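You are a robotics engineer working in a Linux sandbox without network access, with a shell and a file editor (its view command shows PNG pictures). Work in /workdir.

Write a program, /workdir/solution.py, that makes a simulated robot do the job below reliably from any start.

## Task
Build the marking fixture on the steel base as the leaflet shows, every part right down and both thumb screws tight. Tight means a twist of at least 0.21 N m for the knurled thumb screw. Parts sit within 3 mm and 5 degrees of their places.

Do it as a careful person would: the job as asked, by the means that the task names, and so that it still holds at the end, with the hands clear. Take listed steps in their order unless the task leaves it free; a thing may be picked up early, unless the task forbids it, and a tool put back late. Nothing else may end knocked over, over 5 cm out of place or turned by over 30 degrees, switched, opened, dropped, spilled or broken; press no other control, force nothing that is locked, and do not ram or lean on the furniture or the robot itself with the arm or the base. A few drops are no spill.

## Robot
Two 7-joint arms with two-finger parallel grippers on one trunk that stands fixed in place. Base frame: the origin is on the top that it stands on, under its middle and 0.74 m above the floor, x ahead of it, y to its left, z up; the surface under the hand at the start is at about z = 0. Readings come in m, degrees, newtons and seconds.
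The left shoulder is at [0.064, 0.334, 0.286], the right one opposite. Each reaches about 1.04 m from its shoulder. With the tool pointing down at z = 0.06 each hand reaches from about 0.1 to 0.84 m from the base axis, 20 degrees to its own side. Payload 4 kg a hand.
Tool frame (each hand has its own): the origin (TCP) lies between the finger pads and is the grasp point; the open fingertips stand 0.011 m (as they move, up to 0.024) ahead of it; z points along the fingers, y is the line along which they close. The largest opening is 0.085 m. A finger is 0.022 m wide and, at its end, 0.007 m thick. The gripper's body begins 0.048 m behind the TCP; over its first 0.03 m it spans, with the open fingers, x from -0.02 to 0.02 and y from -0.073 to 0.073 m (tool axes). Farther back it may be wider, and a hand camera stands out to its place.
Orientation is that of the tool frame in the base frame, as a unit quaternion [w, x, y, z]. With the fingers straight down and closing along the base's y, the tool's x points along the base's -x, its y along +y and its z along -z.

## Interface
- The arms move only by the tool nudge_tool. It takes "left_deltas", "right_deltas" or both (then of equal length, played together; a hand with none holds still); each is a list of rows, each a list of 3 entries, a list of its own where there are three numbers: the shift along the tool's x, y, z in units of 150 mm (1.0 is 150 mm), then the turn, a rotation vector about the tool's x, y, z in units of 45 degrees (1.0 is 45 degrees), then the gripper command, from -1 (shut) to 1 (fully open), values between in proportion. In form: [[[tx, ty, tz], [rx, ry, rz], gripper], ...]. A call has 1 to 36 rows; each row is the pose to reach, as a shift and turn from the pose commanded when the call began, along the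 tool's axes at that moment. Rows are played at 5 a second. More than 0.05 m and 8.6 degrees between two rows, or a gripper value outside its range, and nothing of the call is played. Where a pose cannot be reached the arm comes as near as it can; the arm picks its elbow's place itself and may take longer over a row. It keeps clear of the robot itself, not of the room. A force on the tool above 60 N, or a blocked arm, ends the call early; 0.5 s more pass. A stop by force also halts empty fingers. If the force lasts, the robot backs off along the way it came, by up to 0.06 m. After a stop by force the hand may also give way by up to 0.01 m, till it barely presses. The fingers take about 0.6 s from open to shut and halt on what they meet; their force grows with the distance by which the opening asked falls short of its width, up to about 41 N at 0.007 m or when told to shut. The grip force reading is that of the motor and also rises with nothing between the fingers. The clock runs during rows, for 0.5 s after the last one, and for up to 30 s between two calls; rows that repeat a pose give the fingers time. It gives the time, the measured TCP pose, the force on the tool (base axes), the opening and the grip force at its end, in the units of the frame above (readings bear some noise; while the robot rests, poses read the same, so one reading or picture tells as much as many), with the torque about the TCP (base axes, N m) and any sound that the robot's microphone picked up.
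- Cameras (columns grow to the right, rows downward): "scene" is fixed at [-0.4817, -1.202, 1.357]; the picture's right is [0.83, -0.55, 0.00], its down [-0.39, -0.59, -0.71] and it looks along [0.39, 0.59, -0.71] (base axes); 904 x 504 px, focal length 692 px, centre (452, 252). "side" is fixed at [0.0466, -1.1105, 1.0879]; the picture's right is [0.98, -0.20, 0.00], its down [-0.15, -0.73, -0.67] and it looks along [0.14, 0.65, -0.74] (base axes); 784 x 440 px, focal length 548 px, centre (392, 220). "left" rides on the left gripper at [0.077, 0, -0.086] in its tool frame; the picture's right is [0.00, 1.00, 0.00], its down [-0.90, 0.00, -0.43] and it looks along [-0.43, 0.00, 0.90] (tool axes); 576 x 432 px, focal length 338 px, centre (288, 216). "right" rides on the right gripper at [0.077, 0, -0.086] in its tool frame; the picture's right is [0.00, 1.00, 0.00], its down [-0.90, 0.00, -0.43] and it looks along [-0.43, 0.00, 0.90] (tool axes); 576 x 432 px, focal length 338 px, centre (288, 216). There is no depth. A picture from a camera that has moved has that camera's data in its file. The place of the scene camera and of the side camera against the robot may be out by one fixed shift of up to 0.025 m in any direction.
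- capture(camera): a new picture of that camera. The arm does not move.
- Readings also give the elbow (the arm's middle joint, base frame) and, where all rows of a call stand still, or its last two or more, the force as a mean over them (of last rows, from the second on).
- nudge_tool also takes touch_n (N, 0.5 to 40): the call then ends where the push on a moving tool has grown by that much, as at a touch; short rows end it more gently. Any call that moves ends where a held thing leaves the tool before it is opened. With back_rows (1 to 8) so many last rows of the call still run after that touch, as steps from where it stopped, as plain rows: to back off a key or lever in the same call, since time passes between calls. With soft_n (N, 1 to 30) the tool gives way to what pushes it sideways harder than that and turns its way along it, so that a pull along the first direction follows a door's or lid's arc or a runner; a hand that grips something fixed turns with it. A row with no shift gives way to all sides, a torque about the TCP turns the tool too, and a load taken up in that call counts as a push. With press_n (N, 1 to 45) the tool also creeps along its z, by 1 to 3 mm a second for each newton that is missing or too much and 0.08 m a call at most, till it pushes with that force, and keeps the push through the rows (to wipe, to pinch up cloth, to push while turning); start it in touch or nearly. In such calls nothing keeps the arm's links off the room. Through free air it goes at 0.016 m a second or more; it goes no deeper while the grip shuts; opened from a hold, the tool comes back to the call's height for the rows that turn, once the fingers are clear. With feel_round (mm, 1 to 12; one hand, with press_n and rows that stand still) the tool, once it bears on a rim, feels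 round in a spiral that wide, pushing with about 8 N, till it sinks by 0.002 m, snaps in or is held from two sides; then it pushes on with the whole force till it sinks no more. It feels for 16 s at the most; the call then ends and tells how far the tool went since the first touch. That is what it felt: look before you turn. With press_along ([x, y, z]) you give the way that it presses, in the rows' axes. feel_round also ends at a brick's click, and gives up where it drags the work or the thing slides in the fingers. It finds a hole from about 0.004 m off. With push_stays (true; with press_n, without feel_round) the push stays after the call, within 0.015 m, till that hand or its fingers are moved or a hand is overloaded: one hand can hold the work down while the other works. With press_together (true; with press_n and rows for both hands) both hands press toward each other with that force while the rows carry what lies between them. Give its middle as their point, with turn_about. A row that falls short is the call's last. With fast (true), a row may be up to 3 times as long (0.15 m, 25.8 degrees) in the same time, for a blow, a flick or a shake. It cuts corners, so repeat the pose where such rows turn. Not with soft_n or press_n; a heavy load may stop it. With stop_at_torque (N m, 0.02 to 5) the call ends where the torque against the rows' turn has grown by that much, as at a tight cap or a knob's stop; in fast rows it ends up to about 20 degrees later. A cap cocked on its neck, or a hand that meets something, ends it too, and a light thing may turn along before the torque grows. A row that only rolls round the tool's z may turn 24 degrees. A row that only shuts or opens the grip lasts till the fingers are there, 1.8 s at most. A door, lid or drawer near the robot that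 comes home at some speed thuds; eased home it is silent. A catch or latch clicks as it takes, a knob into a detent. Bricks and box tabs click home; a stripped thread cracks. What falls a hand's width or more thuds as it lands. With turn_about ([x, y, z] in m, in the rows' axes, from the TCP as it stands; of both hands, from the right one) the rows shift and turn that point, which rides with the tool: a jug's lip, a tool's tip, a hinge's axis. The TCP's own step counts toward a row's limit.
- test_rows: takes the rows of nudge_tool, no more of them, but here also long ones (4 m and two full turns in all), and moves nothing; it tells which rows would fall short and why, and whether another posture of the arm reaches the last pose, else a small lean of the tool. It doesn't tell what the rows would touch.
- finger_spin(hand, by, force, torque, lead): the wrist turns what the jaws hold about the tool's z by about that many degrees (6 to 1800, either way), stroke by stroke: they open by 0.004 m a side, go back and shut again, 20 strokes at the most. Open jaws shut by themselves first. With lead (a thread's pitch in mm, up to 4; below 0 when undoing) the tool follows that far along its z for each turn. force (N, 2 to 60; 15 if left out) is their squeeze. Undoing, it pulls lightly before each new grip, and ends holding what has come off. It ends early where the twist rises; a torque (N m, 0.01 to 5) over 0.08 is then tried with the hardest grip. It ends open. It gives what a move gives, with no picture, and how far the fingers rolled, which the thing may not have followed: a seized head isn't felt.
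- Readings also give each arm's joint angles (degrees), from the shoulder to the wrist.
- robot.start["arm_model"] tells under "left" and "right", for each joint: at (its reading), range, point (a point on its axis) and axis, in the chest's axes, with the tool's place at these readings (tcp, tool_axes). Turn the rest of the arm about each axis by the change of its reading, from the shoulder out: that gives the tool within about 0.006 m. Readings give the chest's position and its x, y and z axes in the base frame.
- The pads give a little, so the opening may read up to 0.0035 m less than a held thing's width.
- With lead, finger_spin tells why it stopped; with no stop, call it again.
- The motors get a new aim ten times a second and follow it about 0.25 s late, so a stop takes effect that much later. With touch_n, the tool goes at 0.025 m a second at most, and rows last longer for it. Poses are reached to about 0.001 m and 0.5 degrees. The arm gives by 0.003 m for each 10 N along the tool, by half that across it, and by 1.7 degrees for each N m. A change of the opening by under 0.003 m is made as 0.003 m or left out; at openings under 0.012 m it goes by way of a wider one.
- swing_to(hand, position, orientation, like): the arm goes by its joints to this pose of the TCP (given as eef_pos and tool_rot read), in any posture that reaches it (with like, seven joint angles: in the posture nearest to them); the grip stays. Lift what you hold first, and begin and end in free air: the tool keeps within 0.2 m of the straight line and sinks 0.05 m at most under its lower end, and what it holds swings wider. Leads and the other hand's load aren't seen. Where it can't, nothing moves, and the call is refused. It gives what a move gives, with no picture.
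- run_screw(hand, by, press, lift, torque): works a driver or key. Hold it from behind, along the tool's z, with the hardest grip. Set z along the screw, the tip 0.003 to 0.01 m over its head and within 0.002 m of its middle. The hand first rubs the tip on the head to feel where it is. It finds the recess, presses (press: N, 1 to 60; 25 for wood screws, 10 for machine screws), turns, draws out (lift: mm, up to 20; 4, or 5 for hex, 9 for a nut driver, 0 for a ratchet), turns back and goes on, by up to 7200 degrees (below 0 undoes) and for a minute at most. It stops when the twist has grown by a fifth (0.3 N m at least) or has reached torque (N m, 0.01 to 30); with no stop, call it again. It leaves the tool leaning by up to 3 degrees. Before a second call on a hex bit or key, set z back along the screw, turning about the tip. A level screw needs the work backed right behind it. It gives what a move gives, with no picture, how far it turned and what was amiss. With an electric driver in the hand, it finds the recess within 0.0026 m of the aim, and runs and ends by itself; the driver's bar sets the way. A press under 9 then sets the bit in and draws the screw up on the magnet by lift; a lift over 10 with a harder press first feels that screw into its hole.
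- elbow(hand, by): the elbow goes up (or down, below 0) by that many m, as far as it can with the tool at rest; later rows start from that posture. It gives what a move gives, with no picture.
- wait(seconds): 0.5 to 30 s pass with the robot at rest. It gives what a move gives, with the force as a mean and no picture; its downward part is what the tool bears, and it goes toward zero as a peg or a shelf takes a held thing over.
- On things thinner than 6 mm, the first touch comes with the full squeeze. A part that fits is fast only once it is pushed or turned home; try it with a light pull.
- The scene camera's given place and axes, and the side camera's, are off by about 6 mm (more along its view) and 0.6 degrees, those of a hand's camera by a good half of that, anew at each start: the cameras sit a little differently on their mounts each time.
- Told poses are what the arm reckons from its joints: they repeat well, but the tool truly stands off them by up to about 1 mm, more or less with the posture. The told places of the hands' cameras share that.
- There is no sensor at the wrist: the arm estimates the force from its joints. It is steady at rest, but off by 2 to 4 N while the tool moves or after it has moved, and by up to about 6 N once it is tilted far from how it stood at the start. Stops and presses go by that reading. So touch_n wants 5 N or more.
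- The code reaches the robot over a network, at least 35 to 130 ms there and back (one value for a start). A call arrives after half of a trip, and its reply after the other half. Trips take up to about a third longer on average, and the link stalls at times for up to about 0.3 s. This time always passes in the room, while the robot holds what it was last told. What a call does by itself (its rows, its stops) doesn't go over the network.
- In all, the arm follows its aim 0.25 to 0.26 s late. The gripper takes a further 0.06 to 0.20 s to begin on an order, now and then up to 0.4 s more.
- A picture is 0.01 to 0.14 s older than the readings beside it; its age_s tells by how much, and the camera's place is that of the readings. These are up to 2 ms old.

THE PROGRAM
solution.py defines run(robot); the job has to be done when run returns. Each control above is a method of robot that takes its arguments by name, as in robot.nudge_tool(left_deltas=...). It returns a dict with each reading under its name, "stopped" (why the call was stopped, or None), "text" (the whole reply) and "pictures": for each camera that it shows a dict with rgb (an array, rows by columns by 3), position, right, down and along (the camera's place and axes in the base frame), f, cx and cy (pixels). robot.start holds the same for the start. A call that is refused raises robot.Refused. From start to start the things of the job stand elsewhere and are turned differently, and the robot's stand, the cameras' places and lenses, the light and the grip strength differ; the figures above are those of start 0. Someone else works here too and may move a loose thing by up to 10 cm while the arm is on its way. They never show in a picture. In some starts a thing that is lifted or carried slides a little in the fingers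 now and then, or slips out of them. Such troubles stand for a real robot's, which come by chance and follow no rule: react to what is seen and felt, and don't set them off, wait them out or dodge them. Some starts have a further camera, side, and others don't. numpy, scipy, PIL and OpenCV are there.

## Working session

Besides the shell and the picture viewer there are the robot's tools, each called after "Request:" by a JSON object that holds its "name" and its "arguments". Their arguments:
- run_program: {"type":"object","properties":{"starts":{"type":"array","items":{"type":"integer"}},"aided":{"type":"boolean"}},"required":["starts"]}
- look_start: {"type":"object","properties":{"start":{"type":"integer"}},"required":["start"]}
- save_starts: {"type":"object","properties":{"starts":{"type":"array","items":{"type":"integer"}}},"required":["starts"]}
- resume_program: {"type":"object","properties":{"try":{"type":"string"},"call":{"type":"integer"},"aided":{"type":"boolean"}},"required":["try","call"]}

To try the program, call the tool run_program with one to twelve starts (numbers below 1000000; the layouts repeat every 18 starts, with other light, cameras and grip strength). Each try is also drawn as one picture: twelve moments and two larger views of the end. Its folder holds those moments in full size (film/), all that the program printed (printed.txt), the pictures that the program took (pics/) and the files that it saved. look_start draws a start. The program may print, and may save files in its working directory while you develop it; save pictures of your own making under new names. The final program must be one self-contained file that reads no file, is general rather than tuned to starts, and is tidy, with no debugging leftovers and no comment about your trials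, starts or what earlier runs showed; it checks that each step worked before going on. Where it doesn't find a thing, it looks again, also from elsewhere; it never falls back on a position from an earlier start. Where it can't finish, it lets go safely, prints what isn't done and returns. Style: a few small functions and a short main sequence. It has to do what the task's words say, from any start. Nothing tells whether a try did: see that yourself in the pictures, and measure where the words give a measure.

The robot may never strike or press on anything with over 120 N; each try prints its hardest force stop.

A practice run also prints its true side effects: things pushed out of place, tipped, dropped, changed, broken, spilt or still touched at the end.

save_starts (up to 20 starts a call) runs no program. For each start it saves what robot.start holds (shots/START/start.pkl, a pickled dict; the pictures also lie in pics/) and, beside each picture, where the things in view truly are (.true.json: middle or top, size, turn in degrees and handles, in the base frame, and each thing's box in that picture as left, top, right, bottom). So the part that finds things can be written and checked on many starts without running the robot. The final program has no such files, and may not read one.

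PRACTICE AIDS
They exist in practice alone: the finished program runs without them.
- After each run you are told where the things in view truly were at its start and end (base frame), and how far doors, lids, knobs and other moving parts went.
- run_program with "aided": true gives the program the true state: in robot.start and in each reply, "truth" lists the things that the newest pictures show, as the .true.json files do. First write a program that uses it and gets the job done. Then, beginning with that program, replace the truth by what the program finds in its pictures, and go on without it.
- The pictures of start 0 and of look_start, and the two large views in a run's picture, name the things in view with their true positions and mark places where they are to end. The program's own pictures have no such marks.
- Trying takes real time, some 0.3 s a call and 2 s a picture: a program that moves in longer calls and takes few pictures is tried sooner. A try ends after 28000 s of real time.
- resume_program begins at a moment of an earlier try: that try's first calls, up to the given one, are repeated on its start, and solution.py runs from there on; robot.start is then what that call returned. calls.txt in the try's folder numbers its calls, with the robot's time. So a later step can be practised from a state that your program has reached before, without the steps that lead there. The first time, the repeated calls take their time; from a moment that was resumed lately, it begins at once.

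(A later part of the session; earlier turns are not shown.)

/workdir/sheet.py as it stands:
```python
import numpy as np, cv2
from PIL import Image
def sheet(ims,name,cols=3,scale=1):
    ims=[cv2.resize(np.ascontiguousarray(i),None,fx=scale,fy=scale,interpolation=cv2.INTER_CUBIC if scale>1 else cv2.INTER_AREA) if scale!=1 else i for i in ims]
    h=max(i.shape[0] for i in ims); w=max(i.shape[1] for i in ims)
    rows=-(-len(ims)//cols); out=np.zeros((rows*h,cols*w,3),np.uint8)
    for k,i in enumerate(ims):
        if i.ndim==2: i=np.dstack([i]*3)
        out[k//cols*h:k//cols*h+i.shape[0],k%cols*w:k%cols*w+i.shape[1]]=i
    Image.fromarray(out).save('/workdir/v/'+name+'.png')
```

```bash
cd /workdir && cat src/d_vision.py
```

```text
# ---------------------------------------------------------------- seeing

class View:
    """A picture from a hand's camera, without the pixels that the robot itself may cover."""

    def __init__(self, picture, arm, robot_balls):
        self.arm, self.focal = arm, picture["f"]
        self.middle = np.array([picture["cx"], picture["cy"]]) - 0.5
        self.told = pose(picture["position"], rotvec(np.array([picture[k] for k in ("right", "down", "along")]).T))
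        self.rgb = cv2.GaussianBlur(picture["rgb"].astype(np.float32), (0, 0), 0.7)
        red, green, blue = np.moveaxis(np.log(self.rgb + 4), -1, 0)
        tint = np.dstack([red - green, blue - green, green])
        bench = tint[(tint[..., 0] < -0.12) & (tint[..., 1] < -0.05) & (green > 4)]
        if len(bench) > 5000:
            arm.bench_tint = np.median(bench[bench[:, 0] < np.percentile(bench[:, 0], 20) + 0.07], axis=0)
        self.tint, self.masks = (tint - arm.bench_tint).astype(np.float32), {}
        self.free = np.ones(green.shape, np.float32)
        self.free[-12:] = 0
        pixels, depths = self.project(robot_balls[:, :3])
        for pixel, depth, radius in zip(pixels, depths, robot_balls[:, 3]):
            if depth > 0.03:
                cv2.circle(self.free, pixel.astype(int).tolist(), int(self.focal * (1.1 * radius + 2 * MM) / depth), 0, -1)
        self.free = cv2.morphologyEx(self.free, cv2.MORPH_OPEN, np.ones((25, 25)))

    @property
    def camera(self):
        return self.told @ pose(self.arm.mount_error[:3], np.degrees(self.arm.mount_error[3:]))

    def project(self, points):
        camera = self.camera
        local = (points - camera[:3, 3]) @ camera[:3, :3]
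        return self.middle + self.focal * local[..., :2] / np.maximum(local[..., 2:], 1e-3), local[..., 2]

    def sample(self, image, points):
        """The image's values where these points lie in it; 0 beyond its borders."""
        pixels = self.project(points.reshape(-1, 3))[0].astype(np.float32)
        rows = np.resize(pixels, (len(pixels) // 1024 + 1, 1024, 2))
        values = cv2.remap(image, rows, None, cv2.INTER_LINEAR).reshape(-1, *image.shape[2:])
        return values[:len(pixels)].reshape(points.shape[:-1] + image.shape[2:])

    def sees(self, points, scene):
        seen = self.sample(self.free, points) > 0.99
        seen[seen] = ~scene.hides(self.camera[:3, 3], points[seen])
        return seen

    def mask(self, colour):
        if colour not in self.masks:
            self.masks[colour] = np.dstack([cv2.inRange(self.tint, *colour) / np.float32(255) * self.free, self.free])
        return self.masks[colour]


def coloured_share(colour, points, middles, views, scene):
    """For rows of points, each about one of the middles: how much the views agree that they have this colour."""
    sums = np.zeros(points.shape[:-1] + (2,))
    for view in views:
        seen = view.sees(middles, scene)
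        sums[seen] += view.sample(view.mask(colour), points[seen])
    return (sums[..., 0] / (sums[..., 1] + 0.2)) ** 1.5


def probes(kind, frame):
    """Points where the kind shows its colour in this pose, and as many in a band around them."""
    solid, chance = kind.coloured.at(frame), np.random.default_rng(0)
    sizes = solid.halves.prod(1) ** (1 if kind.mirrors else 0.5)
    which = chance.choice(len(sizes), 3000, p=sizes / sizes.sum())
    inner = apply(solid.frames[which], (solid.halves[which] * chance.uniform(-1, 1, (3000, 3)))[:, None])[:, 0]
    inner = inner[solid.distance(inner) < 0]
    if kind.mirrors:
        inner = inner[~solid.hides(10 * UP, inner + 3 * MM * UP, 0)]
    band = 4 * MM + solid.halves.max() / 12
    outer = inner + band * unit(chance.normal(size=inner.shape) * (1, 1, 0))
    outer = outer[~solid.hides(10 * UP, outer - 0.1 * UP, band / 3)]
    return np.array([np.resize(inner, (48, 3)), np.resize(outer, (48, 3))])


def sweep(kind, stances, places, views, scene):
    """For each stance at each place: how well the kind's colour fills its shape and ends there, and that pose."""
    scores, frames = [], []
    for stance in stances:
        points = probes(kind, stance)
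        middle = points[0].mean(0)
        offsets = places - kind.coloured.at(stance).middle() * (1, 1, 0)
        shares = coloured_share(kind.colour, points + offsets[:, None, None], middle + offsets, views, scene).mean(-1)
        scores.append(shares[:, 0] - shares[:, 1])
        frames.append(stance + np.pad(offsets[..., None], ((0, 0), (0, 1), (3, 0))))
    return np.array(scores), np.array(frames)


def edges(solid, eye):
    """Points along the solid's edges and outlines as seen from the eye, and the way that each runs."""
    lines = []
    for frame, half, is_round in zip(solid.frames, solid.halves, solid.round):
        if is_round:
            x, y, _ = apply(inverse(frame), eye[None])[0]
            sides = np.arctan2(y, x) + np.arccos(min(1, half[0] / np.hypot(x, y))) * np.array([1, -1])
            unit_lines = [[(np.cos(a), np.sin(a), 0), UP] for a in sides] + [
                [(np.cos(a), np.sin(a), z), (-0.13 * np.sin(a), 0.13 * np.cos(a), 0)]
                for a in np.arange(24) * np.pi / 12 for z in (1, -1)]
        else:
            unit_lines = [[np.roll((0, a, b), k), np.roll((1, 0, 0), k)]
                          for k in range(3) for a in (1, -1) for b in (1, -1)]
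        lines.append(np.unique(np.array(unit_lines) * half, axis=0) @ frame[:3, :3].T + [frame[:3, 3], (0, 0, 0)])
    middles, ways = np.concatenate(lines).swapaxes(0, 1)
    counts = np.minimum(np.ceil(length(ways) / (1.5 * MM)), 14).astype(int)
    shares = np.concatenate([(2 * np.arange(n) + 1) / n - 1 for n in counts[counts > 0]])
    middles, ways = np.repeat(middles, counts, 0), np.repeat(ways, counts, 0)
    return middles + 0.9 * shares[:, None] * ways, unit(ways)


def match(thing, view, scene, reach):
    """The thing's edge points in view: their places, the way across each, how far off an edge shows, how strongly, and the pixel's size."""
    eye = view.camera[:3, 3]
    points, ways = edges((thing.kind.solid + thing.kind.marks).at(thing.frame), eye)
    across = np.cross(unit(points - eye), ways)
    seen = view.sees(points, scene + thing.solid()) & (length(across) > 0.15)
    points, across = points[seen], unit(across[seen])
    pixel = length(thing.frame[:3, 3] - eye) / view.focal
    steps = np.arange(-int(4 * max(reach / pixel, 1.5)) - 3, int(4 * max(reach / pixel, 1.5)) + 4) * pixel / 4
    lines = points[:, None] + steps[:, None] * across[:, None]
    colours, free = view.sample(view.rgb, lines), view.sample(view.free, lines).min(1) > 0.99
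    slopes = length(colours[:, 6:] - colours[:, :-6]) / (15 + 0.1 * colours.mean((1, 2)))[:, None]
    peaks = np.where((slopes[:, 1:-1] >= slopes[:, 2:]) & (slopes[:, 1:-1] >= slopes[:, :-2]), slopes[:, 1:-1], 0)
    best = (np.sqrt(peaks) * (1 - 0.6 * (steps[4:-4] / steps[-4]) ** 2)).argmax(1)
    strength = np.minimum(peaks[np.arange(len(best)), best], 1)
    return points[free], across[free], steps[4:-4][best][free], strength[free], pixel


def motion(points, across, frame):
    """How far each point moves across its edge for small shifts along the frame's axes and turns about them."""
    return np.hstack([across @ frame[:3, :3], np.cross(points - frame[:3, 3], across) @ frame[:3, :3]])


def fit(thing, views, scene, slack, axes=np.eye(4), reach=5 * MM, calibrate=None):
    """Moves the thing till its edges lie on those in the views, and tells which share of them does.

    Slack is how far it may be off along the axes (mm) and about them (degrees).
    With an arm to calibrate, the way that its camera is mounted is fitted too."""
    slack = np.r_[np.multiply(slack[:3], MM), np.radians(slack[3:]), np.repeat([3 * MM, 0.007] if calibrate else [1e-9] * 2, 3)]
    change, start = np.r_[np.zeros(6), calibrate.mount_error if calibrate else np.zeros(6)], thing.frame
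    pivot = pose(thing.middle(), rotvec(axes))
    for reach in reach * np.array([1, 0.8, 0.6, 0.4, 0.3, 0.2, 0.2]):
        rows, offs, strengths, pixels = [], [], [], []
        for view in views:
            points, across, off, strength, pixel = match(thing, view, scene, reach)
            rows.append(np.hstack([motion(points, across, pivot), -motion(points, across, view.camera)]) / pixel)
            offs.append(off / pixel), strengths.append(strength), pixels.append(np.full(len(off), pixel))
        rows, offs, strengths, pixels = (np.concatenate(each) for each in (rows, offs, strengths, pixels))
        step, spread = np.zeros(12), np.maximum(0.4 * reach / pixels, 0.5)
        for _ in range(6):
            weights = strengths / (1 + ((rows @ step - offs) / spread) ** 2) / spread ** 2 / 4
            step = np.linalg.solve(rows.T * weights @ rows + np.diag(slack ** -2), rows.T * weights @ offs - change / slack ** 2)
        change += step
        thing.frame = pivot @ pose(change[:3], np.degrees(change[3:6])) @ inverse(pivot) @ start
        if calibrate:
            calibrate.mount_error = change[6:]
    return (strengths * (abs(rows @ step - offs) < np.maximum(1, 0.7 * MM / pixels))).sum() / (len(offs) + 10)


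def lowest(solid):
    """The height of the solid's lowest point."""
    x, y, z = (abs(solid.frames[:, 2, :3]) * solid.halves).T
    return (solid.frames[:, 2, 3] - z - np.where(solid.round, np.hypot(x, y), x + y)).min()


def leanings(kind, tilts, stride):
    """Poses in which a round part touches the bench, leaning by these angles to all sides."""
    frames = [turn(z=heading) @ turn(y=lean) for lean in tilts
              for heading in np.linspace(0, 360, 1 + int(np.sin(np.radians(lean)) * 359 / stride), endpoint=False)]
    return [shift(z=-lowest(kind.solid.at(frame))) @ frame for frame in frames]


def grid(middle, reach, stride):
    xs, ys = (np.arange(at - span, at + span + stride / 2, stride) for at, span in zip(middle, np.broadcast_to(reach, 2)))
    return np.array([(x, y, 0) for x in xs for y in ys])


def colour_match(thing, views, scene):
    """The share of the thing's outline that has its colour in the views, less that share just beside it."""
    (inner, outer), sums = probes(thing.kind, thing.frame), np.zeros((2, 2))
    for view in views:
        eye = view.camera[:3, 3]
        for total, points in zip(sums, (inner, outer[~thing.solid().hides(eye, 2 * outer - eye, MM)])):
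            total += view.sample(view.mask(thing.kind.colour), points[view.sees(points, scene)]).sum(0)
    return sums[0, 0] / (sums[0, 1] + 10) - sums[1, 0] / (sums[1, 1] + 5)


def rate(thing, views, scene):
    """Fits the thing, taking it to stand or lie straight if it nearly does, and rates it by edges and colour."""
    kind = thing.kind
    if kind.level is None:
        support = fit(thing, views, scene, (5, 5, 3, 10, 10, 10))
    lean = (tilt(thing.frame) + 45) % 90 - 45
    if abs(lean) < 7:
        about = pose(thing.middle())
        thing.frame = about @ pose(rotvec=-lean * unit(np.cross(UP, thing.frame[:3, 2]))) @ inverse(about) @ thing.frame
        support = fit(thing, views, scene, (30, 30, 3, 0.1, 0.1, 10), reach=3 * MM + kind.solid.halves.max() / 12)
    points = probes(kind, thing.frame)[0]
    buried = (scene.distance(points[points[:, 2] > np.median(points[:, 2])]) < -MM).mean()
    sunk = max(0, -lowest(thing.solid()) / MM - 2) / 20
    odd = 0.05 * (abs(lean) >= 7) + 0.1 * (kind.mirrors and tilt(thing.frame) > 45)
    colour = colour_match(thing, views, scene)
    thing.dbg = (round(float(support), 2), round(float(colour), 2), round(float(buried + sunk), 2))
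    thing.rating = (support + colour) / 2 - buried - sunk - odd
    return thing.rating


def identify(kind, frame, views, scene):
    """The thing that a match of its colour at about this pose most likely stands for."""
    middle = kind.coloured.at(frame).middle()
    views = [view for view in views if view.sees(probes(kind, frame)[0], scene).mean() > 0.3]
    views = sorted(views, key=lambda view: length(view.camera[:3, 3] - middle))[:5]
    if kind.level is None:
        stances = leanings(kind, range(0, 181, 30), 30) + [shift(z=4 * MM)]
        scores, frames = sweep(kind, stances, grid(middle, 9 * MM, 3 * MM), views, scene)
        guesses = []
        for index in np.argsort(-scores.max(1) - [0.15 * (tilt(stance).round() % 90 == 0) for stance in stances]):
            if len(guesses) < 5 and all(stances[index][:3, 2] @ guess[:3, 2] < 0.8 for guess in guesses):
                guesses.append(frames[index, scores[index].argmax()])
    else:
        slides = kind.solid.halves.max() * np.array([0, 0.2, -0.2] if kind.count == 1 else [0])
        about = pose(kind.coloured.middle() * (1, 1, 0))
        guesses = [frame @ about @ pose((0, slide, 0), (0, 0, twist)) @ inverse(about) for twist in kind.twins for slide in slides]
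    return max((Thing(kind, guess, 0) for guess in guesses), key=lambda thing: rate(thing, views, scene) if views else 0)


def find(kind, views, scene, middle, reach):
    """The things of this kind that the views seem to show within reach of the middle, the surest first."""
    stride = 3 * MM + kind.coloured.halves.max() / 30
    stances = leanings(kind, (0, 90), 45) if kind.level is None else [
        pose((0, 0, kind.level * MM), (0, 0, heading)) for heading in range(0, 180, 4 if kind.count == 1 else 20)]
    places = grid(middle, reach, stride)
    points = places[:, None] + [probes(kind, stance)[0].mean(0) * UP for stance in (stances[0], stances[-1])]
    places = places[coloured_share(kind.colour, points, points[:, 0], views, scene).max(1) > 0.3]
    scores, frames = sweep(kind, stances, places, views, scene)
    found = []
    while len(found) < kind.count + 2 and (scores > 0.2).any():
        best = np.unravel_index(scores.argmax(), scores.shape)
        found.append(identify(kind, frames[best], views, scene))
        scores[:, length(places - places[best[1]]) < 5 * stride] = 0
    found.sort(key=lambda thing: -thing.rating)
    return [thing for index, thing in enumerate(found)
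            if thing.rating > 0.3 and all(other.solid().distance(thing.middle()) > 5 * MM for other in found[:index])]
```

```bash
cd /workdir && cat dv.py t_find.py src/x_survey.py
```

```text
"""offline harness"""
import pickle,time,sys
from sheet import sheet
for f in ('a_geometry','b_arm','c_things','d_vision'): exec(compile(open(f'/workdir/src/{f}.py').read(),f,'exec'))
np.set_printoptions(precision=4,suppress=True,linewidth=170)
class R: pass
def balls_of(arm,angles,tool,width):
    m,r,t=arm.links(angles[None]); hb=hand_balls(width)
    return np.vstack([np.c_[m[0],r],np.c_[apply(tool if tool is not None else t[0],hb[:,:3]),hb[:,3]]])
def load(L):
    d=pickle.load(open(f'/workdir/data/survey{L}.pkl','rb')); r=R(); r.start=d['start']
    arms={s:Arm(r,s) for s in('left','right')}
    views=[]
    for v in d['views']:
        a=arms[v['side']]; o=arms['left' if v['side']=='right' else 'right']
        views.append(View(v['pic'],a,np.vstack([balls_of(a,v['angles'],v['tool'],v['width']),balls_of(o,v['other'],None,OPEN)])))
    return arms,views,d['truth']
def draw(view,things,scene=Solid(),k=2,crop=None):
    im=np.clip(view.rgb*(0.6+0.4*view.free[...,None]),0,255).astype('u1'); im=cv2.resize(im,None,fx=k,fy=k,interpolation=cv2.INTER_CUBIC)
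    for t in things:
        p,_=edges((t.kind.solid+t.kind.marks).at(t.frame),view.camera[:3,3]); p=p[view.sees(p,scene+t.solid())]
        for u in view.project(p)[0]: cv2.circle(im,((u+0.5)*k-0.5).round().astype(int).tolist(),1,(255,0,0),-1)
    if crop is not None:
        u,d=view.project(crop[0][None]); r=int(k*view.focal*crop[1]/d[0]); im=cv2.resize(cv2.getRectSubPix(im,(2*r,2*r),tuple(map(float,(u[0]+0.5)*k))),(400,400),interpolation=cv2.INTER_AREA)
    return im
def logviews(run,L):
    import glob
    l=pickle.load(open(glob.glob(f'/workdir/runs/{run}*')[0]+'/log.pkl','rb')); cl,cr,_=pickle.load(open(f'/workdir/data/found{L}.pkl','rb'))
    arms={}
    for s,c in (('left',cl),('right',cr)): arms[s]=R(); arms[s].mount_error=c[1]; arms[s].base=c[0]; arms[s].bench_tint=np.array([-.265,-.16,4.9])
    return [View(x['pic'],arms[x['side']],x['balls']) for x in l],l
def rectify(view,frame,xr,yr,res=0.1,gain=1.0):
    X,Y=np.meshgrid(np.arange(*xr,res),np.arange(yr[1],yr[0],-res)); P=apply(frame,np.stack([X,Y,0*X],-1)*MM)
    im=(255*(view.sample(view.rgb,P)/255)**gain).clip(0,255).astype('u1')
    for x in range(int(np.ceil(xr[0]/5))*5,xr[1],5): im[::6 if x else 2,int((x-xr[0])/res)]=(255,0,0)
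    for y in range(int(np.ceil(yr[0]/5+.01))*5,yr[1],5): im[min(int((yr[1]-y)/res),len(im)-1),::6 if y else 2]=(255,0,0)
    return im
from dv import *
NAMES={PLATE:'blue nest',SHIELD:'orange',DOWEL:'dowel',SCREW:'knurled',SPIGOT:'round sp',PIN:'brass',POST:'grooved',SCREW_BLOCK:'screw block',SPIGOT_BLOCK:'spigot block',LEAFLET:'fixture'}
def centre(t):
    s=t.kind.solid; lo=(s.frames[:,2,3]-s.halves[:,2]).min(); hi=(s.frames[:,2,3]+s.halves[:,2]).max()
    return (t.frame@[0,0,(lo+hi)/2,1])[:3]
if __name__=='__main__':
  cal={}
  for L in map(int,sys.argv[1:]):
    arms,views,truth=load(L); t=time.time(); scene=MAST+ARM_FEET
    b=find(BASE,views,scene,(0.3,0),(0.2,0.3))[0]
    for side,a in arms.items():
        vs=[v for v in views if v.arm is a]
        fit(b,vs,scene,(20,20,1,.1,.1,5),reach=0.012,calibrate=a); q=fit(b,vs,scene,(20,20,1,.1,.1,5),reach=0.004,calibrate=a); cal[L,side]=(b.frame,a.mount_error)
    scene+=b.solid()+box((505,600),(-900,900),(0,1000)).at(b.frame)+box((-900,900),(600,700),(0,1000)).at(b.frame); things=[b]; s=f'L{L} base {b.frame[:2,3]} {q:.2f}'
    bx,by=b.frame[:2,3]
    for kind,n in ((LEAFLET,1),(SHIELD,1),(PLATE,1),(SCREW_BLOCK,1),(SPIGOT_BLOCK,1),(POST,2),(SPIGOT,3),(SCREW,2),(PIN,3),(DOWEL,2)):
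        t0=time.time()
        mid,reach=(bx+0.08,by),(0.415,0.59)
        if kind is SCREW_BLOCK: mid,reach=(bx+0.08,by-0.3),(0.42,0.3)
        if kind is LEAFLET: mid,reach=(bx+0.3,by),(0.12,0.15)
        fa=find(kind,views,scene,mid,reach); f=fa[:n]; things+=f; scene+=union(x.solid()+kind.rest.at(x.frame) for x in f)
        tr=[x for x in truth if x['name'].startswith(NAMES[kind])]
        s+=f'\n  {kind.name[:9]:9} {time.time()-t0:.1f}s '+('MISSING ' if len(f)<n else '')
        for x in f if tr else []:
            k=min(tr,key=lambda k:length(centre(x)-k['centre'])); e=(centre(x)-k['centre'])*1000
            s+=f"[{x.rating:.2f} {x.dbg} e{length(e[:2]):.1f},{e[2]:.0f} t{tilt(x.frame):.0f}/{k['tilt']}{' BAD' if length(e)>6 else ''}]"
        if len(fa)>n: s+=f' next {fa[n].rating:.2f} {fa[n].dbg}'
    print(s,flush=True)
    pickle.dump((cal[L,'left'],cal[L,'right'],[(x.kind.name,x.frame) for x in things]),open(f'data/foundb{L}.pkl','wb'))
import pickle,time
def walls(x,y):
    return box((-900,900),(-1500,1500),(-200,0))+box((x,x+200),(-1500,1500),(0,1500))+box((-900,900),(y,y+200),(0,1500))
BASES={0:(192,-155),1:(277,50),2:(277,-50),3:(277,0),4:(277,-50),5:(277,0),6:(277,-50),7:(277,-150),8:(277,50),9:(277,-50),10:(277,-50),11:(227,-100),12:(277,-50),13:(277,100),14:(277,50),15:(227,100),16:(227,0),17:(277,50)}
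def run(robot):
    arms={s:Arm(robot,s) for s in('left','right')}
    pl=[t for t in robot.start['truth'] if 'shield' in t['name']][0]['centre']
    lay=[k for k,c in {0:(0.272,-0.391),1:(0.291,-0.186),2:(0.359,-0.288),3:(0.283,-0.234),4:(0.416,-0.274),5:(0.362,-0.216),6:(0.382,-0.279),7:(0.303,-0.384),8:(0.369,-0.181),9:(0.293,-0.281),10:(0.382,-0.267),11:(0.301,-0.333),12:(0.265,-0.286),13:(0.355,-0.134),14:(0.339,-0.193),15:(0.338,-0.14),16:(0.267,-0.226),17:(0.341,-0.182)}.items() if abs(c[0]-pl[0])+abs(c[1]-pl[1])<0.003][0]
    bx,by=BASES[lay]
    room0=walls(bx+490,by+590)+MAST+box((480,800),(by-330,by+330),(0,130))+box((560,800),(by-330,by+330),(0,270))+box((100,600),(-700,700),(0,100))
    out=[]; truth={}
    balls=hand_balls(OPEN)
    def look(arm,eye,target):
        other=arms['left' if arm.side=='right' else 'right']
        t=time.time(); ts=arm.robot_time if hasattr(arm,'robot_time') else 0; q0=arm.angles
        try: travel(arm,aims(eye,target),room0+other.solid(),balls)
        except Trouble as e: print('TROUBLE',eye,e); return
        t1=time.time()
        rep=arm.read(robot.wait(seconds=0.5))
        r=robot.capture(camera=arm.side); pic=r['pictures'][arm.side]
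        for th in r['truth']: truth[th['name'],tuple(th['centre'])]=th
        out.append(dict(side=arm.side,tool=arm.tool,angles=arm.angles,pic=pic,other=other.angles,width=arm.width))

    bx,by=bx*MM,by*MM
    for side,s in(('right',-1),('left',1)):
        arm=arms[side]
        for x,y,tx in((0.45,0.42,0.45),(0.25,0.42,0.2)): look(arm,(x,by+s*y,0.42),(tx,by+s*y,0))
    for side,s in(('right',-1),('left',1)):
        arm=arms[side]
        for x,y,tx in((0.22,0.14,0.15),(0.45,0.14,0.45)): look(arm,(x,by+s*y,0.42),(tx,by+s*y,0))
        for dx,dy in((0.1,0.0),(0.0,s*0.1)): look(arm,(bx+dx,by+dy,0.27),(bx,by,0))
        look(arm,(0.35,s*0.33,0.42),(0.25,s*0.33,0))
    pickle.dump(dict(views=out,truth=list(truth.values()),start=robot.start,layout=lay),open('survey.pkl','wb'))
```

```bash
cd /workdir && cat src/x_dev.py mkx.py x3.py x5.py sheet.py; ls runs data; cat /tmp/f.txt | head -60
```

```text
np.set_printoptions(precision=1,suppress=True,linewidth=170)
K={k.name:k for k in (BASE,PLATE,SHIELD,DOWEL,SCREW,SPIGOT,PIN,POST,SCREW_BLOCK,SPIGOT_BLOCK,LEAFLET)}
class Dev:
    def __init__(s,robot):
        s.robot=robot
        if 'arm_model' not in robot.start:
            robot.start.update(robot.wait(seconds=0.5)); robot.start['arm_model']=MODEL; robot.start['chest position']=CHEST
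        s.L,s.R=Arm(robot,'left'),Arm(robot,'right')
        for a in (s.L,s.R): a.mount_error=np.array(CAL[a.side]); a.base=np.array(BASEF[a.side]); a.opening=OPEN if a.width>0.08 else 0
        s.things=[Thing(K[n],np.array(f)) for n,f in FOUND]; b=s.things[0].frame
        s.fixed=MAST+box((-900,900),(-1500,1500),(-200,0))+(box((505,700),(-1500,1500),(0,1500))+box((-900,900),(600,800),(0,1500))).at(b)
        s.log=[]
    def other(s,a): return s.L if a is s.R else s.R
    def room(s,a,but=()): return s.fixed+s.other(a).solid()+union(t.solid() for t in s.things if t not in but)
    def of(s,k): return [t for t in s.things if t.kind is k]
    def go(s,a,goals,but=()): travel(a,goals,s.room(a,but),hand_balls(a.width))
    def see(s,a,tag=''):
        a.read(s.robot.wait(seconds=0.5)); r=s.robot.capture(camera=a.side); B=[]
        for x in (s.L,s.R):
            m,rad,_=x.links(x.angles[None]); hb=hand_balls(x.width); B+=[np.c_[m[0],rad],np.c_[apply(x.tool,hb[:,:3]),hb[:,3]]]
        s.log.append(dict(tag=tag,side=a.side,tool=a.tool,pic=r['pictures'][a.side],balls=np.vstack(B),truth=r.get('truth'),width=a.width))
        pickle.dump(s.log,open('log.pkl','wb')); s.truth=r.get('truth')
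        return View(r['pictures'][a.side],a,np.vstack(B))
    def say(s,a,tag,r=None):
        print(tag,'p',a.tool[:3,3]*1000,'F',a.force,'w %.1f'%(a.width*1000),(r or {}).get('stopped') or '',{k:v for k,v in (r or {}).items() if not k.startswith(('left','right','chest')) and k not in('stopped','text','pictures','truth','time_s')} or '')
def vert(p,az=0): return pose(p)@turn(z=az)@DOWN
def note(r): return ' | '.join(l for l in r['text'].split('\n') if not l.startswith(('left_','right_','chest','time_s')))[:330]
def grasp(d,a,t,goals,opening,back=0.07,slack=(5,5,.1,.1,.1,.1)):
    a.grip(opening)
    d.go(a,[g@shift(z=-back) for g in goals],[t])
    g=min(goals,key=lambda g:abs(g@shift(z=-back)-a.tool).sum()); rel=inverse(t.frame)@g; f0=t.frame
    v=d.see(a,'hover'); q=fit(t,[v],Solid(),slack); print(t.kind.name,'hover fit %.2f'%q,(t.frame-f0)[:3,3]*1000)
    g=t.frame@rel
    a.line(g@shift(z=-0.03)); r=a.line(g,0.005,touch_n=8); print(' reached',(a.tool-g)[:3,3]*1000,r['stopped'])
    a.opening=0; r=a.play([a.tool]); held=inverse(a.tool)@t.frame; print(' shut',a.width,r[a.side+'_finger_force'])
    a.line(shift(z=0.1)@a.tool)
    v=d.see(a,'held'); t.frame=a.tool@held; q=fit(t,[v],Solid(),(3,.3,1,.5,3,.5),a.tool,reach=0.003)
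    e=inverse(held)@inverse(a.tool)@t.frame; print(' held fit %.2f'%q,e[:3,3]*1000,rotvec(e))
    return held
def over(d,a,t,held,goals,lift=0.015):
    d.go(a,[shift(z=0.12)@g@inverse(held) for g in goals],[t])
    g=min(goals,key=lambda g:abs(shift(z=0.12)@g@inverse(held)-a.tool).sum())
    a.line(shift(z=lift)@g@inverse(held)); d.see(a,'over'); return g
def feel(d,a,held,g,force=12,wide=4,off=(0,0),start=0.002):
    a.line(shift(off[0]*MM,off[1]*MM,start)@g@inverse(held),0.005)
    r=a.play([a.tool]*3,press_n=force,feel_round=wide,press_along=(a.tool[:3,:3].T@-UP).tolist())
    print(' feel',off,((a.tool@held)-g)[:3,3]*1000,rotvec(inverse(g)@a.tool@held),'t',r['time_s'],note(r))
def leave(d,a,t,held,opening,back=0.07):
    t.frame=a.tool@held; a.grip(opening); a.line(a.tool@shift(z=-back)); d.see(a,'left')
    print(' truth',[(x['centre'],x['tilt'],x['yaw']) for x in d.truth if length(np.array(x['centre'])-t.solid().middle())<0.025])
def spins(f,step=30): return [f@turn(z=z) for z in range(0,360,step)]
def top(f,h,az,pitch=0): return f@shift(z=h)@turn(z=az)@DOWN@turn(y=pitch)@shift(z=-0.016)
"""mkx.py LAYOUT snippet.py : dev solution with the survey's calibration and things embedded"""
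import sys,pickle,numpy as np
L=int(sys.argv[1]); cl,cr,th=pickle.load(open(f'data/found{L}.pkl','rb')); st=pickle.load(open(f'data/survey{L}.pkl','rb'))['start']
s=''.join(open(f'src/{f}.py').read() for f in('a_geometry','b_arm','c_things','d_vision'))
s+=f'''
import pickle,time
CAL={dict(left=cl[1].tolist(),right=cr[1].tolist())}
BASEF={dict(left=cl[0].tolist(),right=cr[0].tolist())}
FOUND={[(n,f.tolist()) for n,f in th]}
MODEL={st['arm_model']}; CHEST={st['chest position']}
'''+open('src/x_dev.py').read()+open(sys.argv[2]).read()
open('solution.py','w').write(s)
def run(robot):
    d=Dev(robot); a=d.R
    for t,y in zip(d.of(DOWEL),(1,-1)): t.frame=a.base@shift(-0.042,0.108*y,0.003)
    d.of(PLATE)[0].frame=a.base@shift(-0.028,0,0.018)
    for t,y,c in zip(d.of(SCREW),(1,-1),((0.337,-0.503,0.014),(0.598,-0.343,0.014))):
        c=np.array(c); vs=[]
        for e in ((0,0,0.24),(-0.1,-0.03,0.18)):
            d.go(a,aims(c+e,c)); vs.append(d.see(a,'close'))
        f=find(SCREW,vs,Solid(),c,0.03)[0]; print(f.dbg,(f.frame@[0,0,0.02,1])[:3]*1000,tilt(f.frame))
        ax=unit(f.frame[:3,2]*(1,1,0)); t.frame=np.eye(4); t.frame[:3,:3]=np.array([-UP,np.cross(ax,-UP),ax]).T; t.frame[:3,3]=f.frame[:3,3]; t.frame[2,3]=0.014
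        print(fit(t,vs,Solid(),(3,3,.1,.1,.1,5)))
        gs=[top(t.frame,0.0345,az,p) for az in (0,180) for p in(-45,45)]; gs=[g for g in gs if g[2,2]<0]
        held=grasp(d,a,t,gs,0.045,slack=(5,5,.1,.1,.1,3))
        seat=a.base@shift(-0.028,0.135*y,0.028)
        g=over(d,a,t,held,spins(seat))
        feel(d,a,held,g,force=10); leave(d,a,t,held,0.045)
        t.frame=seat@shift(z=-0.01)
        d.go(a,[top(t.frame,0.0345,az)@shift(z=-0.06) for az in range(0,360,30)],[t]); v=d.see(a,'above')
        print('standing',fit(t,[v],Solid(),(2,2,1,5,5,.1)),(t.frame-seat)[:3,3]*1000,tilt(t.frame))
        g=a.tool.copy(); g[:3,3]=seat[:3,3]+(0.0245+0.018)*UP; a.line(g,0.01)
        for k in range(3):
            r=a.read(robot.finger_spin(hand=a.side,by=1800,force=15,torque=0.3,lead=1.0)); print('spin',(a.tool-g)[:3,3]*1000,a.width,r['time_s'],note(r))
            if r['stopped']: break
        a.opening=0.045; a.line(shift(z=0.06)@a.tool); d.see(a,'spun'); print(' truth',[(x['centre'],x['tilt'],x['yaw']) for x in d.truth if length(np.array(x['centre'])-t.solid().middle())<0.025])
        break
def run(robot):
    d=Dev(robot); a=d.R; a.opening=0.045
    for t,y in zip(d.of(DOWEL),(1,-1)): t.frame=a.base@shift(-0.042,0.108*y,0.003)
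    d.of(PLATE)[0].frame=a.base@shift(-0.028,0,0.018)
    g=a.tool.copy(); g[:3,3]=(0.2642,0.1295,0.0465+0.018); a.line(g,0.01)
    for tq in (0.3,0.4,0.5,0.7,1.0):
        r=a.read(robot.finger_spin(hand=a.side,by=90,force=15,torque=tq,lead=1.0)); print('spin',tq,r['time_s'],note(r))
    a.opening=0; a.play([a.tool]); t0=np.array(a.play([a.tool]*2)['right_torque'])
    for k in range(6):
        r=a.play([a.tool@turn(z=-2)]*3); print('undo',round(r['right_torque'][2]-t0[2],2),end=' ')
    a.grip(0.045); a.line(shift(z=0.1)@a.tool); d.see(a,'spun')
    d.go(a,[vert((0.35,-0.35,0.3),z) for z in range(0,360,30)])
    a=d.L
    t=max(d.of(SPIGOT),key=lambda t:t.frame[0,3]); t.frame=pose(t.frame[:3,3]*(1,1,0))
    held=grasp(d,a,t,[top(t.frame,0.0175,az) for az in(0,30,180,210)],0.065)
    g=over(d,a,t,held,[a.base@shift(-0.028,0,0.028)@turn(z=z) for z in range(0,360,30)])
    feel(d,a,held,g,force=12,off=(0,2)); leave(d,a,t,held,0.06)
    t=max(d.of(PIN),key=lambda t:t.frame[0,3]); t.frame=pose(t.frame[:3,3]*(1,1,0))
    held=grasp(d,a,t,[top(t.frame,0.032,az) for az in(0,180)],0.03)
    g=over(d,a,t,held,[a.base@shift(-0.008,-0.029,0.028)@turn(z=z) for z in range(0,360,30)])
    feel(d,a,held,g,force=12,off=(2,0)); leave(d,a,t,held,0.03)
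import numpy as np, cv2
from PIL import Image
def sheet(ims,name,cols=3,scale=1):
    ims=[cv2.resize(np.ascontiguousarray(i),None,fx=scale,fy=scale,interpolation=cv2.INTER_CUBIC if scale>1 else cv2.INTER_AREA) if scale!=1 else i for i in ims]
    h=max(i.shape[0] for i in ims); w=max(i.shape[1] for i in ims)
    rows=-(-len(ims)//cols); out=np.zeros((rows*h,cols*w,3),np.uint8)
    for k,i in enumerate(ims):
        if i.ndim==2: i=np.dstack([i]*3)
        out[k//cols*h:k//cols*h+i.shape[0],k%cols*w:k%cols*w+i.shape[1]]=i
    Image.fromarray(out).save('/workdir/v/'+name+'.png')
data:
cal.pkl
found0.pkl
found1.pkl
found10.pkl
found11.pkl
found12.pkl
found13.pkl
found14.pkl
found15.pkl
found16.pkl
found17.pkl
found2.pkl
found3.pkl
found4.pkl
found5.pkl
found6.pkl
found7.pkl
found8.pkl
found9.pkl
foundb0.pkl
foundb1.pkl
foundb10.pkl
foundb11.pkl
foundb12.pkl
foundb13.pkl
foundb14.pkl
foundb15.pkl
foundb16.pkl
foundb17.pkl
foundb2.pkl
foundb3.pkl
foundb4.pkl
foundb5.pkl
foundb6.pkl
foundb7.pkl
foundb8.pkl
foundb9.pkl
survey0.pkl
survey1.pkl
survey10.pkl
survey11.pkl
survey12.pkl
survey13.pkl
survey14.pkl
survey15.pkl
survey16.pkl
survey17.pkl
survey2.pkl
survey3.pkl
survey4.pkl
survey5.pkl
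survey6.pkl
survey7.pkl
survey8.pkl
survey9.pkl

runs:
002_start6
003_start0
005_start0
006_start0
007_start8
008_start0
008_start8
009_start1
009_start2
009_start3
009_start4
009_start5
009_start6
009_start7
009_start9
010_start10
010_start11
010_start12
010_start13
010_start14
010_start15
010_start16
010_start17
011_start5
012_start5
013_start5
014_start5
015_start5
016_start5
L0 base [ 0.1919 -0.1556] 0.94
  leaflet   1.0s [0.84 (0.84, 0.84, 0.0) e0.8,1 t0/0] next 0.84 (0.84, 0.84, 0.0)
  beam shie 1.0s [0.83 (0.89, 0.77, 0.0) e0.5,0 t0/0]
  nest plat 4.5s [0.93 (0.95, 0.91, 0.0) e1.7,1 t0/0]
  screw blo 1.5s [0.90 (0.93, 0.88, 0.0) e0.6,1 t0/0]
  spigot bl 1.7s [0.87 (0.83, 0.91, 0.0) e2.1,1 t0/0]
  grooved p 3.3s [0.76 (0.84, 0.67, 0.0) e0.9,1 t0/0][0.75 (0.87, 0.64, 0.0) e0.7,0 t0/0] next 0.35 (0.15, 0.56, 0.0)
  spigot    7.4s [0.82 (0.78, 0.87, 0.0) e2.4,-1 t0/0][0.81 (0.84, 0.78, 0.0) e1.8,0 t0/0][0.73 (0.75, 0.7, 0.0) e2.4,0 t0/0] next 0.57 (0.76, 0.68, 0.0)
  thumb scr 7.6s [0.81 (0.76, 0.87, 0.0) e0.3,2 t90/90][0.68 (0.69, 0.67, 0.0) e0.3,1 t90/90] next 0.48 (0.32, 0.63, 0.0)
  brass pin 6.4s [0.84 (0.83, 0.85, 0.0) e1.6,1 t0/0][0.72 (0.88, 0.55, 0.0) e1.2,0 t0/0][0.51 (0.47, 0.65, 0.0) e5.7,3 t156/47 BAD]
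  dowel     9.1s [0.62 (0.82, 0.41, 0.0) e0.9,1 t0/0][0.61 (0.79, 0.43, 0.0) e0.8,1 t0/0] next 0.34 (0.33, 0.54, 0.0)
L1 base [0.2921 0.0448] 0.96
  leaflet   1.3s [0.81 (0.82, 0.79, 0.0) e0.5,3 t0/0] next 0.80 (0.8, 0.81, 0.0)
  beam shie 1.0s [0.89 (0.91, 0.87, 0.0) e0.8,0 t0/0]
  nest plat 4.8s [0.84 (0.85, 0.84, 0.0) e2.0,0 t0/0]
  screw blo 1.5s [0.91 (0.95, 0.88, 0.0) e0.4,1 t0/0]
  spigot bl 1.5s [0.90 (0.88, 0.91, 0.0) e1.8,0 t0/0]
  grooved p 3.0s [0.80 (0.93, 0.67, 0.0) e0.4,0 t0/0][0.74 (0.9, 0.58, 0.0) e0.1,-1 t0/0] next 0.50 (0.48, 0.53, 0.0)
  spigot    7.3s [0.81 (0.79, 0.83, 0.0) e3.3,1 t0/0][0.78 (0.76, 0.81, 0.0) e2.6,-1 t0/0][0.72 (0.76, 0.67, 0.0) e2.4,0 t0/0] next 0.38 (0.36, 0.63, 0.01)
  thumb scr 6.9s [0.78 (0.74, 0.82, 0.0) e0.2,0 t90/90][0.69 (0.71, 0.66, 0.0) e1.4,-2 t90/90] next 0.57 (0.39, 0.75, 0.0)
  brass pin 5.4s [0.74 (0.82, 0.77, 0.06) e1.1,-3 t0/0][0.67 (0.63, 0.7, 0.0) e1.6,0 t0/0][0.61 (0.74, 0.47, 0.0) e1.7,1 t0/0]
  dowel     9.4s [0.85 (0.81, 0.88, 0.0) e0.4,1 t0/0][0.48 (0.43, 0.53, 0.0) e310.3,4 t0/0 BAD] next 0.45 (0.54, 0.47, 0.0)
L2 base [ 0.2923 -0.0551] 0.97
  leaflet   1.4s [0.77 (0.78, 0.75, 0.0) e1.7,1 t0/0] next 0.62 (0.48, 0.76, 0.0)
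  beam shie 1.1s [0.87 (0.86, 0.88, 0.0) e0.5,-0 t0/0]
  nest plat 5.1s [0.89 (0.89, 0.89, 0.0) e0.8,-0 t0/0]
  screw blo 1.4s [0.91 (0.94, 0.88, 0.0) e0.0,1 t0/0]
  spigot bl 1.7s [0.92 (0.91, 0.92, 0.0) e1.1,0 t0/0]
  grooved p 3.2s [0.80 (0.9, 0.7, 0.0) e0.9,0 t0/0][0.77 (0.86, 0.67, 0.0) e1.0,1 t0/0] next 0.48 (0.35, 0.62, 0.0)
  spigot    8.3s [0.84 (0.81, 0.86, 0.0) e1.3,0 t0/0][0.79 (0.8, 0.77, 0.0) e2.0,-1 t0/0][0.64 (0.73, 0.64, 0.0) e2.1,2 t11/0] next 0.37 (0.59, 0.51, 0.03)
  thumb scr 8.4s [0.80 (0.82, 0.79, 0.0) e0.3,1 t90/90][0.80 (0.82, 0.78, 0.0) e0.6,1 t90/90] next 0.33 (0.22, 0.44, 0.0)
  brass pin 5.8s [0.85 (0.82, 0.87, 0.0) e1.9,-1 t0/0][0.83 (0.82, 0.84, 0.0) e0.1,-0 t0/0][0.77 (0.75, 0.79, 0.0) e1.4,-0 t0/0]
  dowel     9.5s [0.85 (0.82, 0.88, 0.0) e0.7,1 t0/0][0.78 (0.77, 0.79, 0.0) e0.7,0 t0/0] next 0.36 (0.3, 0.43, 0.0)
L3 base [ 0.291  -0.0049] 0.93
  leaflet   1.5s [0.88 (0.89, 0.87, 0.0) e0.6,3 t0/0] next 0.88 (0.88, 0.87, 0.0)
  beam shie 1.2s [0.90 (0.91, 0.9, 0.0) e0.9,1 t0/0]
  nest plat 5.6s [0.88 (0.85, 0.9, 0.0) e0.3,1 t0/0]
  screw blo 1.7s [0.88 (0.9, 0.86, 0.0) e0.5,3 t0/0]
  spigot bl 1.7s [0.86 (0.8, 0.91, 0.0) e0.6,1 t0/0]
  grooved p 3.7s [0.79 (0.88, 0.71, 0.0) e1.6,3 t0/0][0.72 (0.86, 0.59, 0.0) e1.4,2 t0/0] next 0.43 (0.13, 0.73, 0.0)
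  spigot    7.9s [0.76 (0.67, 0.85, 0.0) e1.4,1 t0/0][0.74 (0.69, 0.78, 0.0) e1.1,3 t0/0][0.50 (0.79, 0.41, 0.05) e4.4,-1 t18/0] next 0.43 (0.74, 0.52, 0.05)
  thumb scr 7.3s [0.84 (0.84, 0.83, 0.0) e0.7,2 t0/0][0.76 (0.77, 0.75, 0.0) e0.8,2 t90/90] next 0.49 (0.35, 0.74, 0.0)
  brass pin 6.3s [0.86 (0.87, 0.84, 0.0) e0.7,1 t0/0][0.80 (0.82, 0.78, 0.0) e0.8,0 t0/0][0.79 (0.78, 0.81, 0.0) e2.0,8 t0/0 BAD] next 0.48 (0.48, 0.58, 0.0)
  dowel     9.3s [0.82 (0.81, 0.83, 0.0) e1.5,-0 t0/0][0.81 (0.84, 0.77, 0.0) e1.1,-0 t0/0] next 0.37 (0.22, 0.72, 0.0)
L4 base [ 0.2919 -0.0551] 0.96
  leaflet   1.2s  next 0.69 (0.68, 0.71, 0.0)
  beam shie 1.1s [0.85 (0.89, 0.81, 0.0) e0.9,1 t0/0]
  nest plat 5.3s [0.88 (0.91, 0.86, 0.0) e1.2,1 t0/0]
  screw blo 1.5s [0.83 (0.93, 0.72, 0.0) e0.3,1 t0/0]
  spigot bl 1.8s [0.92 (0.91, 0.92, 0.0) e1.7,1 t0/0]
  grooved p 3.5s [0.80 (0.9, 0.7, 0.0) e0.3,1 t0/0][0.78 (0.87, 0.68, 0.0) e0.7,1 t0/0] next 0.43 (0.24, 0.62, 0.0)
  spigot    7.9s [0.74 (0.77, 0.7, 0.0) e0.8,-0 t0/0][0.71 (0.75, 0.67, 0.0) e0.8,0 t0/0][0.64 (0.8, 0.48, 0.0) e1.6,1 t0/0] next 0.31 (0.27, 0.56, 0.01)
  thumb scr 8.5s [0.87 (0.88, 0.85, 0.0) e0.2,1 t0/0][0.76 (0.79, 0.73, 0.0) e0.6,2 t90/90] next 0.61 (0.62, 0.7, 0.0)
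  brass pin 6.4s [0.86 (0.84, 0.87, 0.0) e2.4,2 t0/0][0.77 (0.82, 0.71, 0.0) e0.4,2 t0/0][0.75 (0.76, 0.73, 0.0) e2.2,2 t0/0]
  dowel     10.8s [0.80 (0.81, 0.79, 0.0) e0.4,2 t0/0][0.79 (0.8, 0.79, 0.0) e0.2,0 t0/0] next 0.39 (0.22, 0.65, 0.0)
L5 base [ 0.2919 -0.0046] 0.95
  leaflet   1.3s [0.87 (0.88, 0.86, 0.0) e0.5,4 t0/0] next 0.86 (0.86, 0.87, 0.0)
  beam shie 1.1s [0.84 (0.86, 0.83, 0.0) e1.4,2 t0/0]
  nest plat 5.2s [0.93 (0.95, 0.92, 0.0) e0.9,1 t0/0]
  screw blo 1.5s [0.88 (0.88, 0.88, 0.0) e0.7,3 t0/0]
```

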